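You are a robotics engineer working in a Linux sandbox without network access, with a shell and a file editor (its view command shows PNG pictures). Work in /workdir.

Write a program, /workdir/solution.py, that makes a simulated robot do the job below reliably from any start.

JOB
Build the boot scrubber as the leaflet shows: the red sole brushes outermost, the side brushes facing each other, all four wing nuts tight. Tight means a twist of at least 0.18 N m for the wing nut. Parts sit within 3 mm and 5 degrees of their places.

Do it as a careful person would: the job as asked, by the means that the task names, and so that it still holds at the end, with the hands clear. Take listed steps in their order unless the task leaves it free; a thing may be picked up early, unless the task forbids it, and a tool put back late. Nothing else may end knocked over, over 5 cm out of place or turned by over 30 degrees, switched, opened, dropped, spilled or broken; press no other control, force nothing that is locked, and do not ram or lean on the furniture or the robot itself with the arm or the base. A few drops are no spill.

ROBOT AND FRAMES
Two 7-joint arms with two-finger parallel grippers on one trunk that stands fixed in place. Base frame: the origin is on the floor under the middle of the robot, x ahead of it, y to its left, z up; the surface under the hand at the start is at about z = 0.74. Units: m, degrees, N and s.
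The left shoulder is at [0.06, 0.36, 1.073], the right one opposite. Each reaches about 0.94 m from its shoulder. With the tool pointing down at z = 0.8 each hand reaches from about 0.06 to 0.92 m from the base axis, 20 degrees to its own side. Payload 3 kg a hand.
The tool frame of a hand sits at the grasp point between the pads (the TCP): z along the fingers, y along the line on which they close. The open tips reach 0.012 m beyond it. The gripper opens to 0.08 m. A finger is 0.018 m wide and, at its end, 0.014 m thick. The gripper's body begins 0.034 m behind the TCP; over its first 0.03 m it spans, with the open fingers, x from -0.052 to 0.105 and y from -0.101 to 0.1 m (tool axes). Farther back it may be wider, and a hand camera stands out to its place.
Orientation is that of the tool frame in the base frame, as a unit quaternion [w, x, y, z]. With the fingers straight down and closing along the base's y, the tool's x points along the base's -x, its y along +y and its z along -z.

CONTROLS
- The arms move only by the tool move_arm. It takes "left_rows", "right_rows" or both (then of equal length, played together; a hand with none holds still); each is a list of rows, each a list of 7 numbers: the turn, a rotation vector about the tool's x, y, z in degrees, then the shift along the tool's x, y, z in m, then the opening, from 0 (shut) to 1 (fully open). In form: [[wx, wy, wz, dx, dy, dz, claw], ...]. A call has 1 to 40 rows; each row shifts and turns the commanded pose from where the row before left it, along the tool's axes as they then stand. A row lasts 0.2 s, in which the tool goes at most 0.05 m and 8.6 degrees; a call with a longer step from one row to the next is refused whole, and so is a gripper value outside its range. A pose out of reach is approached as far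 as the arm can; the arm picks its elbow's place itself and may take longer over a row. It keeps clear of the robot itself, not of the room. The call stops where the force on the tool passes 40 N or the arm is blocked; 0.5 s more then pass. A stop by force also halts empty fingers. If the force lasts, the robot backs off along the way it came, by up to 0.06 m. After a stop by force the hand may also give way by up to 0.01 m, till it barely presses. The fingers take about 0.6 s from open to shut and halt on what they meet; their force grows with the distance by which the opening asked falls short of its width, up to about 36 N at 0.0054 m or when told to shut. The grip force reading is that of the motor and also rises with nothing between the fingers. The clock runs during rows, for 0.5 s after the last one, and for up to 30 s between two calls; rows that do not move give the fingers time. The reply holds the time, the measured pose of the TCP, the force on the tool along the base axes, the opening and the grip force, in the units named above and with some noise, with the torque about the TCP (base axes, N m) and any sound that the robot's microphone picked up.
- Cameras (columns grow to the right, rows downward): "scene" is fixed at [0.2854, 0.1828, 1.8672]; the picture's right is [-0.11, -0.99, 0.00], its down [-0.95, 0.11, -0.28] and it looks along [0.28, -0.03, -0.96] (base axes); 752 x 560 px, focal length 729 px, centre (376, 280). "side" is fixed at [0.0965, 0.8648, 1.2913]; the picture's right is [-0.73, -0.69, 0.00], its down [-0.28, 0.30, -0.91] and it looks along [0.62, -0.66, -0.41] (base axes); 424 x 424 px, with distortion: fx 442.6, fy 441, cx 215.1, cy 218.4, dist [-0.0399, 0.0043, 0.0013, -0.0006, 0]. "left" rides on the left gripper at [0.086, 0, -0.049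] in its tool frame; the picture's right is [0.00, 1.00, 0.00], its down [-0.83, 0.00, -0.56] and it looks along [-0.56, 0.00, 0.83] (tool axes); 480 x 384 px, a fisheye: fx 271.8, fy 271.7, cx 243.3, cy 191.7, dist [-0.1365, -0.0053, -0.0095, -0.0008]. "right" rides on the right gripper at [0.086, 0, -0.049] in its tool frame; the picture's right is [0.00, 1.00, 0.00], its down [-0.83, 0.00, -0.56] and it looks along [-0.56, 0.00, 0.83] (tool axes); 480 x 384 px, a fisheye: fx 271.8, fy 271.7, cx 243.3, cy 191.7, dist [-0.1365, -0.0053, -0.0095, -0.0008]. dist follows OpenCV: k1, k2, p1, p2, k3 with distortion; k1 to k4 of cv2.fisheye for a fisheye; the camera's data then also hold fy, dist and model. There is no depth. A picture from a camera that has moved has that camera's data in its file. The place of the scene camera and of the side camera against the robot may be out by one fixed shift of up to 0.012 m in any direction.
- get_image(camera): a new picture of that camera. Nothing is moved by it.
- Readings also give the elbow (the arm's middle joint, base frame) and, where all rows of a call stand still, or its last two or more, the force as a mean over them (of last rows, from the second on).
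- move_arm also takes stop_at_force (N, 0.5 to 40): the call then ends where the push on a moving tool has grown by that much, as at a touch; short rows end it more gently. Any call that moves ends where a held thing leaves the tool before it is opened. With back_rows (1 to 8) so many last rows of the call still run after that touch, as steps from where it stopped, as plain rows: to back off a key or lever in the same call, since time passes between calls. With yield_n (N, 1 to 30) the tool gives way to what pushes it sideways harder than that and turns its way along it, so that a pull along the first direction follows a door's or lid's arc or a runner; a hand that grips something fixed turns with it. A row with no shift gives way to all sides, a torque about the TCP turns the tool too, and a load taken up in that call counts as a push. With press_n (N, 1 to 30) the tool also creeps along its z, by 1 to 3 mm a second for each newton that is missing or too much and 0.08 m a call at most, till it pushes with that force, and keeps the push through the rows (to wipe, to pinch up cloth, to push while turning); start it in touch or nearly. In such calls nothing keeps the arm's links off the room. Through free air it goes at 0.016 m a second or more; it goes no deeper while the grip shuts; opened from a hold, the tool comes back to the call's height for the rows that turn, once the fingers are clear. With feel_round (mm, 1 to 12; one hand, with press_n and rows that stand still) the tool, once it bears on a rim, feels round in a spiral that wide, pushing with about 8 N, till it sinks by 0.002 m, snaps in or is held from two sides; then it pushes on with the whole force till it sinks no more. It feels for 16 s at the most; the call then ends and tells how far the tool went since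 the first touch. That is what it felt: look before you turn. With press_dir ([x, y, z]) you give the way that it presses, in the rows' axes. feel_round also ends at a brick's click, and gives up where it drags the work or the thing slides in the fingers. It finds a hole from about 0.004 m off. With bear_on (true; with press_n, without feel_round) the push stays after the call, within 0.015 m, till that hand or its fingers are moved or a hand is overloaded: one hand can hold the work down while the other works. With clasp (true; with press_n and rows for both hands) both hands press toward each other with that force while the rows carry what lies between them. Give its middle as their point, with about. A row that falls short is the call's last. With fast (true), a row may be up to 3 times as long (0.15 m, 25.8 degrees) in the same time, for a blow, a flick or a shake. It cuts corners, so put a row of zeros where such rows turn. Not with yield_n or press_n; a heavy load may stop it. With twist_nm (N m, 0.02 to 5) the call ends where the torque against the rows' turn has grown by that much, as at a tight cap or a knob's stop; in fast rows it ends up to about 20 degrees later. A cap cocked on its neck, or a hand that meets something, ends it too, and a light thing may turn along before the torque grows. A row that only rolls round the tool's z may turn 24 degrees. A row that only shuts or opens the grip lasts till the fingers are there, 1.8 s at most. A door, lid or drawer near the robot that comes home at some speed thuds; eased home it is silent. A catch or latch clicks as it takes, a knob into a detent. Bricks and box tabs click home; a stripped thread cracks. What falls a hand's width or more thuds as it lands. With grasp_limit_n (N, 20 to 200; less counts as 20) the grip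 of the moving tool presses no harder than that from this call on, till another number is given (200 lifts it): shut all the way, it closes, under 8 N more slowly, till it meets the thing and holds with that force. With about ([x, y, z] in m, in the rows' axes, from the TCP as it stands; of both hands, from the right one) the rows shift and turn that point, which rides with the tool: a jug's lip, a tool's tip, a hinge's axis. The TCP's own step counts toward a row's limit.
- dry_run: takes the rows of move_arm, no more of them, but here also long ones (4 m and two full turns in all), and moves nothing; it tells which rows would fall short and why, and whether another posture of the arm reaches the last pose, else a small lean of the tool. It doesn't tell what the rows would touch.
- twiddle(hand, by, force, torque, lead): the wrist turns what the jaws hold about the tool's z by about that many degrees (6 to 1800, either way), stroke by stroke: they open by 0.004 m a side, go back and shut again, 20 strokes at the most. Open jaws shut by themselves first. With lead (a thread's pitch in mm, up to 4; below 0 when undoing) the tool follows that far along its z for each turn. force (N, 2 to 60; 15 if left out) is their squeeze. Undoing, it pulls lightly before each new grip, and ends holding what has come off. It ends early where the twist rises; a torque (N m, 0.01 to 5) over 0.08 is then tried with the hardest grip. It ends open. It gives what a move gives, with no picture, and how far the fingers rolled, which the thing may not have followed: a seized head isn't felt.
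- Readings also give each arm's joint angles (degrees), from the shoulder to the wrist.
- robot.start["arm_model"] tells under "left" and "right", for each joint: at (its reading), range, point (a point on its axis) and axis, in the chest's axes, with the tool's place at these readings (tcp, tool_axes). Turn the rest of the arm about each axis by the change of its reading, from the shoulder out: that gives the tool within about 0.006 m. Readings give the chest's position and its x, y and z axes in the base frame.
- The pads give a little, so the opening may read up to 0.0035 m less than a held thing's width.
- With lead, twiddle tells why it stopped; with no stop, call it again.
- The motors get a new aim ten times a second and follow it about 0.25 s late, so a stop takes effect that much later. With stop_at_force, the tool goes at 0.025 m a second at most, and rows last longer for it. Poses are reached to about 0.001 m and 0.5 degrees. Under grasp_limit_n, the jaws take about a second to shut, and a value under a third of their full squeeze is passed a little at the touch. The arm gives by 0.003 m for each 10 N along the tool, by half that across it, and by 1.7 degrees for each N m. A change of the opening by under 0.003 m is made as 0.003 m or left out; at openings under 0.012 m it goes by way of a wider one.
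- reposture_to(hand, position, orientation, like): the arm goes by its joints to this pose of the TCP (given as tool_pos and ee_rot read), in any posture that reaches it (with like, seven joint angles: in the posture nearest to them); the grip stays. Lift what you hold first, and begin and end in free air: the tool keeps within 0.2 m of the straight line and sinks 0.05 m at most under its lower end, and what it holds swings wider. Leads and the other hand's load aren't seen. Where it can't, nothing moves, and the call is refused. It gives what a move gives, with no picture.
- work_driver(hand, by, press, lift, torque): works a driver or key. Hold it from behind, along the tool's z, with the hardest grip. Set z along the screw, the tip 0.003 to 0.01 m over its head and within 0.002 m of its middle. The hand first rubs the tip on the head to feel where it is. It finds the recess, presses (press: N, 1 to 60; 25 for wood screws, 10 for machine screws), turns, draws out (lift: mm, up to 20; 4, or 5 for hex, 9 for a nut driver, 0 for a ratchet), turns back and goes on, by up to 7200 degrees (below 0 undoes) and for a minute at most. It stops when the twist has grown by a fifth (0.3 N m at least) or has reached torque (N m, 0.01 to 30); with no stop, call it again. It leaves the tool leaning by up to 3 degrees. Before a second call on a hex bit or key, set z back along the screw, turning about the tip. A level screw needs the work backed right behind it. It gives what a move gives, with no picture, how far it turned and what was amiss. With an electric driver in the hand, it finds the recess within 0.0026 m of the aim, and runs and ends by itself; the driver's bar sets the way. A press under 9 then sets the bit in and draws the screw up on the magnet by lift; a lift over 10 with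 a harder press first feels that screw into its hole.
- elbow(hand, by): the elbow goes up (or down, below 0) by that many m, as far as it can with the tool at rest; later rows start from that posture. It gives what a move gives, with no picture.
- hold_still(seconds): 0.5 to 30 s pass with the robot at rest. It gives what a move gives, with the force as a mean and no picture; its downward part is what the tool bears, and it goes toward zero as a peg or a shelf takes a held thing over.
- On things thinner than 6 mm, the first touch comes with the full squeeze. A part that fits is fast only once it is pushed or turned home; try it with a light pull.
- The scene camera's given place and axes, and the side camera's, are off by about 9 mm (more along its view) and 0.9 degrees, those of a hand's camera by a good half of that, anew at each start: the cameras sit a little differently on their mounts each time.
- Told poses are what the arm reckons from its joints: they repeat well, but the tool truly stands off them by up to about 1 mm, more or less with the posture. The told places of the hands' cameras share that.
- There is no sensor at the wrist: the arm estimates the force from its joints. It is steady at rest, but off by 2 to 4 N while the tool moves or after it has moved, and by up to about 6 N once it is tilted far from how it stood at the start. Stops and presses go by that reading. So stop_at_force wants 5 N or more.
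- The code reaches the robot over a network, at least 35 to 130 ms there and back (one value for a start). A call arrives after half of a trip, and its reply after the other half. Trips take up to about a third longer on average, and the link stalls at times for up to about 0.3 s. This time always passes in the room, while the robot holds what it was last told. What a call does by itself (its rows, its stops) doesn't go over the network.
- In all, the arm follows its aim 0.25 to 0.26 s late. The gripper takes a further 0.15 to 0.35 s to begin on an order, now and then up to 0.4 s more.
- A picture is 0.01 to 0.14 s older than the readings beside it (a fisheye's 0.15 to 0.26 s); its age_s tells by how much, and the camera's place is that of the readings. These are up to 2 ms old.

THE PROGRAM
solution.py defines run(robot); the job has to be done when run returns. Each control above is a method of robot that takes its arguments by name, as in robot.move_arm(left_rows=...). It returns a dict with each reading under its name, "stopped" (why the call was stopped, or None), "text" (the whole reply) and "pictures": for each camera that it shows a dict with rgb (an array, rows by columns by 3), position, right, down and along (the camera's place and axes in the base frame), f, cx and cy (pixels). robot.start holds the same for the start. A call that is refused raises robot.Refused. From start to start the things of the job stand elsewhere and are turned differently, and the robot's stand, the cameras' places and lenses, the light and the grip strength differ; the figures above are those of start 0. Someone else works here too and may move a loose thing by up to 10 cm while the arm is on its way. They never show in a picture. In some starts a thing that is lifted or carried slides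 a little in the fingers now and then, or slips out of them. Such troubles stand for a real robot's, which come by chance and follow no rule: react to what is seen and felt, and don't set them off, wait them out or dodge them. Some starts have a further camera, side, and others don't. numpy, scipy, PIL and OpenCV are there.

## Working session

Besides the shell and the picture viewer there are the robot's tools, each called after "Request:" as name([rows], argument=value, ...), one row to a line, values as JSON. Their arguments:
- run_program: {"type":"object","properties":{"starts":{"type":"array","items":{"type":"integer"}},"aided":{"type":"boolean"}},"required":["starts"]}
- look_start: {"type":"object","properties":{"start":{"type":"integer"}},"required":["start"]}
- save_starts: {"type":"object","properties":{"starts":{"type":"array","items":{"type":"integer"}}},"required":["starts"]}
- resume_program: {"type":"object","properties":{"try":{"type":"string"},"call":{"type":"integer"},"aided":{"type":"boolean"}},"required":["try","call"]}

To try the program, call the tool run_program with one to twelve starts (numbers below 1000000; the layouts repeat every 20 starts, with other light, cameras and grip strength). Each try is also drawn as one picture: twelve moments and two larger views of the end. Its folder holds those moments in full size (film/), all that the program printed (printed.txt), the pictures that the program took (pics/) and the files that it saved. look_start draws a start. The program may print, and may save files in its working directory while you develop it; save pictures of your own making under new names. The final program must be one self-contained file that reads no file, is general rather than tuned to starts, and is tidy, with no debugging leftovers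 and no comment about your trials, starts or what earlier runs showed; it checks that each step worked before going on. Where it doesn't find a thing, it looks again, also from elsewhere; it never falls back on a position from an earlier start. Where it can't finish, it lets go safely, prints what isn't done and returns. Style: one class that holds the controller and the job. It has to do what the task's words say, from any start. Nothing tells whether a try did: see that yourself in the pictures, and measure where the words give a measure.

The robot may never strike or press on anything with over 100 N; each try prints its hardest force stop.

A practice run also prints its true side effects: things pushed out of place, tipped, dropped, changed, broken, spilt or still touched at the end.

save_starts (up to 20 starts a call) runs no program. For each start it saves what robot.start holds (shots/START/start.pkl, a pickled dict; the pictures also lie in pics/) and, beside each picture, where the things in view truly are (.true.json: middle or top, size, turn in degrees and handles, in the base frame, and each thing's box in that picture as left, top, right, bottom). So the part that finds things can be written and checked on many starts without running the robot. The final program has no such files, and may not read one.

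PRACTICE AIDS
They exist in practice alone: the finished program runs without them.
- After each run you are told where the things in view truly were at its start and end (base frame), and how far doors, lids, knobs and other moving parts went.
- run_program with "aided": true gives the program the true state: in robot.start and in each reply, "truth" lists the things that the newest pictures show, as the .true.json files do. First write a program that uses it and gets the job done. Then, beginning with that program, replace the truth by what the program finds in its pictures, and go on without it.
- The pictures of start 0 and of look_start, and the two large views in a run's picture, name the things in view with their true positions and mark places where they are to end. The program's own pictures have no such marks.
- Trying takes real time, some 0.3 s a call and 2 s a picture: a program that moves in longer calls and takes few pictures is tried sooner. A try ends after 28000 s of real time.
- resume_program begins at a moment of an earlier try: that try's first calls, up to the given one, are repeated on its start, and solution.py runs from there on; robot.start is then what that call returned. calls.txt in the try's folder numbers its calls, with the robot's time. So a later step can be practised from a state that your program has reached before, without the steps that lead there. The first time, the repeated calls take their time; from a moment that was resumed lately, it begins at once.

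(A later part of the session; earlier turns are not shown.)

```bash
cd /workdir/runs; for r in 009_start1{1,2,3,4,7,9} 010_start1{0,1,2,3,4,5,7}; do echo == $r $(head -c 12 $r/out.txt); done; for r in 010_start1{0,1,2,3,4,5,7}; do if grep -q '^strokes2' $r/out.txt; then cut -c1-260 $r/out.txt | tail -14; tail -8 $r/printed.txt | cut -c1-400; ls $r; fi; done; grep -h twiddle 009*/calls2.txt | cut -c1-500 | tail -4
```

```text
== 009_start11 twiddle moun
== 009_start12 strokes2 mou
== 009_start13 strokes moun
== 009_start14 touch mount
== 009_start17 bar mount [-
== 009_start19 left mount [
== 010_start10 side mount [
== 010_start11 strokes moun
== 010_start12 strokes3 mou
== 010_start13 strokes2 mou
== 010_start14 lynut mount
== 010_start15 left mount [
== 010_start17 lynut mount
231.8 23 [ 91.9  -44.69  91.17] 0.0 [-0.4, 1.1, -0.1] [-0.14, -0.08, 0.14]  {'stops so far': '2, the hardest at 40 N'}
239.2 24 [ 92.53 -45.5   90.67] 0.0 [0.1, 0.6, 0.8] [-0.02, 0.07, 0.12]  {'stops so far': '2, the hardest at 40 N'}
240.6 [([0.527, -0.045, 0.845], -26.0, [0.836, 0.854])]
246.6 25 [ 92.79 -45.13  89.71] 0.0 [-0.8, 0.3, 0.5] [-0.01, -0.03, 0.04]  {'stops so far': '2, the hardest at 40 N'}
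254.4 26 [ 92.9  -45.33  89.52] 0.0 [0.2, 0.4, 1.9] [-0.09, 0.08, 0.16]  {'stops so far': '2, the hardest at 40 N'}
262.2 27 [ 92.32 -45.43  89.12] 0.0 [0.3, 0.8, 1.3] [-0.1, -0.03, 0.1]  {'stops so far': '2, the hardest at 40 N'}
269.0 let go int angles: [96.2, 79.5, -81.8, 113.0, 83.1, 78.9, -60.9]
right_elbow: [0.107, -0.0402, 1.1191]
right joints allow a turn about the tool's z of: [180.0, -150.0]
chest position: [0.0001, -0.0, 1.0731]
chest axes: [[1.0, 0.0, 0.0], [0.0, 1.0, 0.0], [0.0, 0.0, 1.0]]
stops so far: 2, the hardest at 40 N
270.3 [{'name': 'scrubber base', 'centre': [0.594, 0.024, 0.795], 'size': [0.23, 0.2, 0.11], 'yaw': -106.0, 'tilt': 0, 'foot_top_z': [0.74, 0.85]}, {'name': 'wing nut', 'centre': [0.527, -0.045, 0.845], 'size': [0.034, 0.014, 0.019], 'yaw': -26.0, 'tilt': 0, '
real 306 s, cpu 2 s, calls 154, pics 20
calls.txt
calls2.txt
film
film.png
log.pkl
out.txt
pics
printed.txt
solution.py
41 118.8 twiddle r 0 {'hand': 'right', 'by': 720, 'lead': 1, 'torque': 0.3} [0.5884, -0.0353, 0.8537] w 0.0433 0.0 F [1.3, 2.7, 1.9] T [-0.36, 0.24, -0.11]  {'fingers rolled': 720.0, 'strokes': 6}
43 176.1 twiddle r 0 {'hand': 'right', 'by': 720, 'lead': 1, 'torque': 0.3} [0.5888, -0.0357, 0.851] w 0.0433 0.1 F [-0.6, 2.9, 3.2] T [-0.27, -0.03, -0.33]  {'fingers rolled': 720.0, 'strokes': 4}
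45 237.1 twiddle r 0 {'hand': 'right', 'by': 720, 'lead': 1, 'torque': 0.3} [0.5888, -0.0354, 0.8491] w 0.0441 0.1 F [-1.1, 0.6, 2.6] T [0.13, 0.06, -0.21]  {'fingers rolled': 720.0, 'strokes': 5}
```

```bash
cd /workdir/runs; for r in 010_start1{1,2,3}; do echo == $r; grep -v '^[0-9.]* \[(' $r/out.txt | sed -n '6,24p' | cut -c1-175 | grep -v "^right\|^chest" | tail -11; done; grep -h twiddle 009*/calls2.txt | cut -c1-500 | tail -4 | head -1;  grep -h -B1 -A3 "twiddle" 009_start11/out.txt | cut -c1-400 | tail -8
```

```text
== 010_start11
103.4 6 [82.82 48.4  97.15] 0.0137 [-2.3, 3.0, 2.1] [-0.31, -0.24, -0.12]  {}
111.8 7 [82.92 48.38 96.65] 0.0137 [0.6, 2.4, 0.0] [-0.11, 0.11, -0.06]  {}
120.7 8 [82.5  48.47 96.15] 0.0137 [0.0, 1.6, -1.6] [-0.2, 0.09, -0.12]  {}
129.1 9 [82.13 48.84 95.85] 0.0137 [-0.5, 0.1, 1.4] [-0.28, 0.08, -0.26]  {}
136.6 10 [82.42 48.58 95.25] 0.0137 [-3.2, -0.5, 0.7] [-0.08, 0.03, -0.09]  {}
144.8 11 [82.12 48.63 94.75] 0.0137 [-1.0, 1.2, 0.9] [-0.11, -0.11, 0.1]  {}
153.2 12 [85.75 45.49 94.13] 0.0 [-1.0, -0.1, 3.7] [-0.02, 0.01, -0.11] stopped in row 8 (right hand): the held thing left the tool; {}
154.0   rest 0.0 [-0.15, 0.04, -0.03] None
161.4 13 [86.3  45.89 92.73] 0.0 [-0.2, 0.1, 0.6] [-0.07, -0.02, -0.09]  {}
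169.2 14 [86.59 46.48 92.73] 0.0 [-1.1, 0.7, 0.8] [-0.06, -0.06, -0.08]  {}
177.1 15 [86.16 45.53 91.13] 0.0 [-1.5, 2.4, 2.2] [-0.31, -0.21, -0.16]  {}
== 010_start12
96.7 5 [-85.6  -45.85  97.43] 0.0137 [-1.3, -2.8, 1.4] [0.28, 0.38, 0.08]  {}
105.4 6 [-85.34 -45.87  97.04] 0.0137 [0.3, -1.3, 2.0] [0.15, 0.29, 0.05]  {}
114.5 7 [-85.43 -45.74  96.54] 0.0137 [-1.0, -0.7, -0.2] [-0.01, 0.16, -0.17]  {}
123.0 8 [-85.63 -45.64  95.74] 0.0137 [-2.4, -2.3, 2.5] [0.52, 0.32, -0.01]  {}
132.0 9 [-85.32 -46.03  95.67] 0.0137 [1.5, 0.2, -0.4] [0.32, 0.37, -0.04]  {}
140.5 10 [-85.08 -46.78  95.87] 0.0137 [-1.7, -1.6, 0.9] [0.08, -0.06, 0.03] stopped in row 6 (right hand): the torque grew by the amount {}
141.8   rest 0.0137 [0.02, -0.04, 0.02] None
150.2 11 [-85.54 -46.3   94.57] 0.014 [-0.3, 0.0, 2.1] [0.0, 0.06, 0.13]  {}
157.2 12 [-86.5  -44.69  94.37] 0.014 [-1.9, 1.3, 0.3] [-0.11, 0.21, 0.46] stopped in row 3 (right hand): the torque grew by the amount {}
158.9   rest 0.0 [0.17, 0.2, 0.03] stopped in row 6 (right hand): the held thing left the tool; the commanded pose is now the measured one
167.5 13 [-88.19 -47.94  91.98] 0.0 [-0.5, -0.8, 2.9] [0.19, 0.02, 0.0]  {}
== 010_start13
100.9 6 [ 84.91 -47.21  97.12] 0.0137 [1.9, -0.4, 2.2] [-0.09, -0.17, 0.15]  {}
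108.5 7 [ 84.96 -47.28  97.01] 0.0137 [2.3, -0.6, 0.3] [-0.05, -0.12, 0.08]  {}
116.3 8 [ 84.66 -47.27  96.71] 0.0137 [0.4, -2.3, 1.5] [0.11, -0.12, 0.16]  {}
124.0 9 [ 84.85 -47.56  95.95] 0.0137 [2.2, -0.6, 0.7] [0.06, -0.02, 0.04]  {}
131.6 10 [ 84.74 -47.4   95.45] 0.0137 [1.5, 0.1, -0.5] [-0.08, 0.0, 0.18]  {}
139.1 11 [ 84.77 -47.87  94.65] 0.0139 [1.7, 0.1, 0.5] [0.03, 0.11, 0.3]  {}
145.5 12 [ 83.18 -49.69  94.85] 0.0146 [-3.8, 2.3, 1.8] [0.06, 0.01, 0.37] stopped in row 4 (right hand): the torque grew by the amount {}
147.6   rest 0.0 [-0.13, 0.01, 0.14] stopped in row 6 (right hand): the held thing left the tool; the commanded pose is now the measured one
155.4 13 [ 86.69 -50.54  93.99] 0.0 [-0.1, 0.1, 0.0] [0.1, -0.04, 0.08]  {}
163.0 14 [ 86.78 -51.12  92.79] 0.0 [0.4, 0.7, 0.3] [-0.17, 0.05, 0.16]  {}
170.6 15 [ 85.78 -47.72  93.69] 0.0 [-0.4, 0.4, 0.5] [0.12, -0.03, 0.06]  {'stops so far': '1, the hardest at 40 N'}
41 118.8 twiddle r 0 {'hand': 'right', 'by': 720, 'lead': 1, 'torque': 0.3} [0.5884, -0.0353, 0.8537] w 0.0433 0.0 F [1.3, 2.7, 1.9] T [-0.36, 0.24, -0.11]  {'fingers rolled': 720.0, 'strokes': 6}
twiddle mount [ 1.42  1.56 -0.81] rv [0.54 0.2  0.09] base [664.04  25.37 739.97] rv [  -0.01   -0.   -168.99]
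33.5 wing nut [ 617.29 -369.7   748.67] rv [  0.11  -0.08 -89.82]
44.4 grasp err [ 0.15 -0.2  -0.6 ] rv [0.37 0.34 0.01]
45.6 width 0.0137 36.8
```

```bash
cd /workdir/runs; cut -c1-330 009_start11/out.txt | tail -22; tail -12 009_start11/calls2.txt | cut -c1-330; grep -n -i "twiddle" 009_start11/solution.py | cut -c1-260
```

```text
right_tool_pos: [0.5888, -0.0354, 0.8491]
right_ee_rot: [0.004, 0.705, 0.709, -0.006]
right_contact_force: [-1.1, 0.6, 2.6]
right_mean force: [-1.18, 0.49, 2.65]
right_ft_torque: [0.13, 0.06, -0.21]
right_width: 0.0441
right_grasp_force: 0.1
right_joint angles: [47.9, 31.4, -16.9, 111.0, 12.7, 39.9, 113.1]
right_elbow: [0.2329, -0.204, 1.302]
chest position: [0.0001, -0.0, 1.0729]
chest axes: [[1.0, 0.0, 0.0], [0.0, 1.0, 0.0], [0.0, 0.0, 1.0]]
fingers rolled: 720.0
strokes: 5
238.3 let go  0.0502
right_grasp_force: 0.1
right_joint angles: [47.9, 31.4, -16.9, 111.0, 12.7, 39.9, 113.1]
right_elbow: [0.2329, -0.204, 1.302]
right joints allow a turn about the tool's z of: [30.0, -360.0]
chest position: [0.0001, -0.0, 1.0729]
chest axes: [[1.0, 0.0, 0.0], [0.0, 1.0, 0.0], [0.0, 0.0, 1.0]]
239.7 [{'name': 'scrubber base', 'centre': [0.664, 0.025, 0.795], 'size': [0.23, 0.2, 0.11], 'yaw': -169.0, 'tilt': 0, 'foot_top_z': [0.74, 0.85]}, {'name': 'wing nut', 'centre': [0.589, -0.036, 0.846], 'size': [0.034, 0.014, 0.019], 'yaw': -59.0, 'tilt': 0, 'foot_top_z': [0.837, 0.855]}]
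real 364 s, cpu 2 s, calls 49, pics 16
38 58.7 move_arm r 8 {'stop_at_force': 6} [0.5889, -0.035, 0.8558] w 0.0137 37.0 F [0.5, 1.0, 2.5] T [-0.16, -0.03, -0.14] stopped in row 8 (right hand): the force on the tool changed by as much as was asked; the  {'stopped in row 8 (right hand)': "the force on the tool changed by as much as was asked; the commanded pose now lie
39 pic right #11 touch
40 62.7 move_arm r 3 {'press_n': 6, 'feel_round': 3} [0.5889, -0.035, 0.8558] w 0.0137 36.7 F [-0.2, 1.9, 2.3] T [-0.12, -0.13, -0.06] stopped in row 3 (right hand): it sank and bears again, or is held from two sides; the com {'the right tool went since the first touch': [-0.0001, 0.0, 0.0], 'stopped in row 3 (right hand)': 'it 
41 118.8 twiddle r 0 {'hand': 'right', 'by': 720, 'lead': 1, 'torque': 0.3} [0.5884, -0.0353, 0.8537] w 0.0433 0.0 F [1.3, 2.7, 1.9] T [-0.36, 0.24, -0.11]  {'fingers rolled': 720.0, 'strokes': 6}
42 pic right #12 tw
43 176.1 twiddle r 0 {'hand': 'right', 'by': 720, 'lead': 1, 'torque': 0.3} [0.5888, -0.0357, 0.851] w 0.0433 0.1 F [-0.6, 2.9, 3.2] T [-0.27, -0.03, -0.33]  {'fingers rolled': 720.0, 'strokes': 4}
44 pic right #13 tw
45 237.1 twiddle r 0 {'hand': 'right', 'by': 720, 'lead': 1, 'torque': 0.3} [0.5888, -0.0354, 0.8491] w 0.0441 0.1 F [-1.1, 0.6, 2.6] T [0.13, 0.06, -0.21]  {'fingers rolled': 720.0, 'strokes': 5}
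46 pic right #14 tw
47 238.3 move_arm r 1  [0.5888, -0.0354, 0.8491] w 0.0502 0.1 F [-1.2, 0.5, 2.6] T [0.13, 0.07, -0.21]  
48 239.7 move_arm r 4  [0.5886, -0.0357, 0.92] w 0.0502 0.1 F [-0.5, 0.2, 2.1] T [-0.29, -0.04, -0.33]  
49 pic right #15 after
7:    mode={664:'twiddle',627:'strokes',625:'bar',671:'left',696:'touch',676:'strokes2'}[round(tb['centre'][0]*1000)]
72:    if mode in('twiddle','strokes','strokes2'):
76:        if mode=='twiddle':
79:                s.reading=r.twiddle(hand=h,by=720,lead=1,torque=.3); P(z(),s.reading['text']); r.tag='tw'; s.look(h)
```

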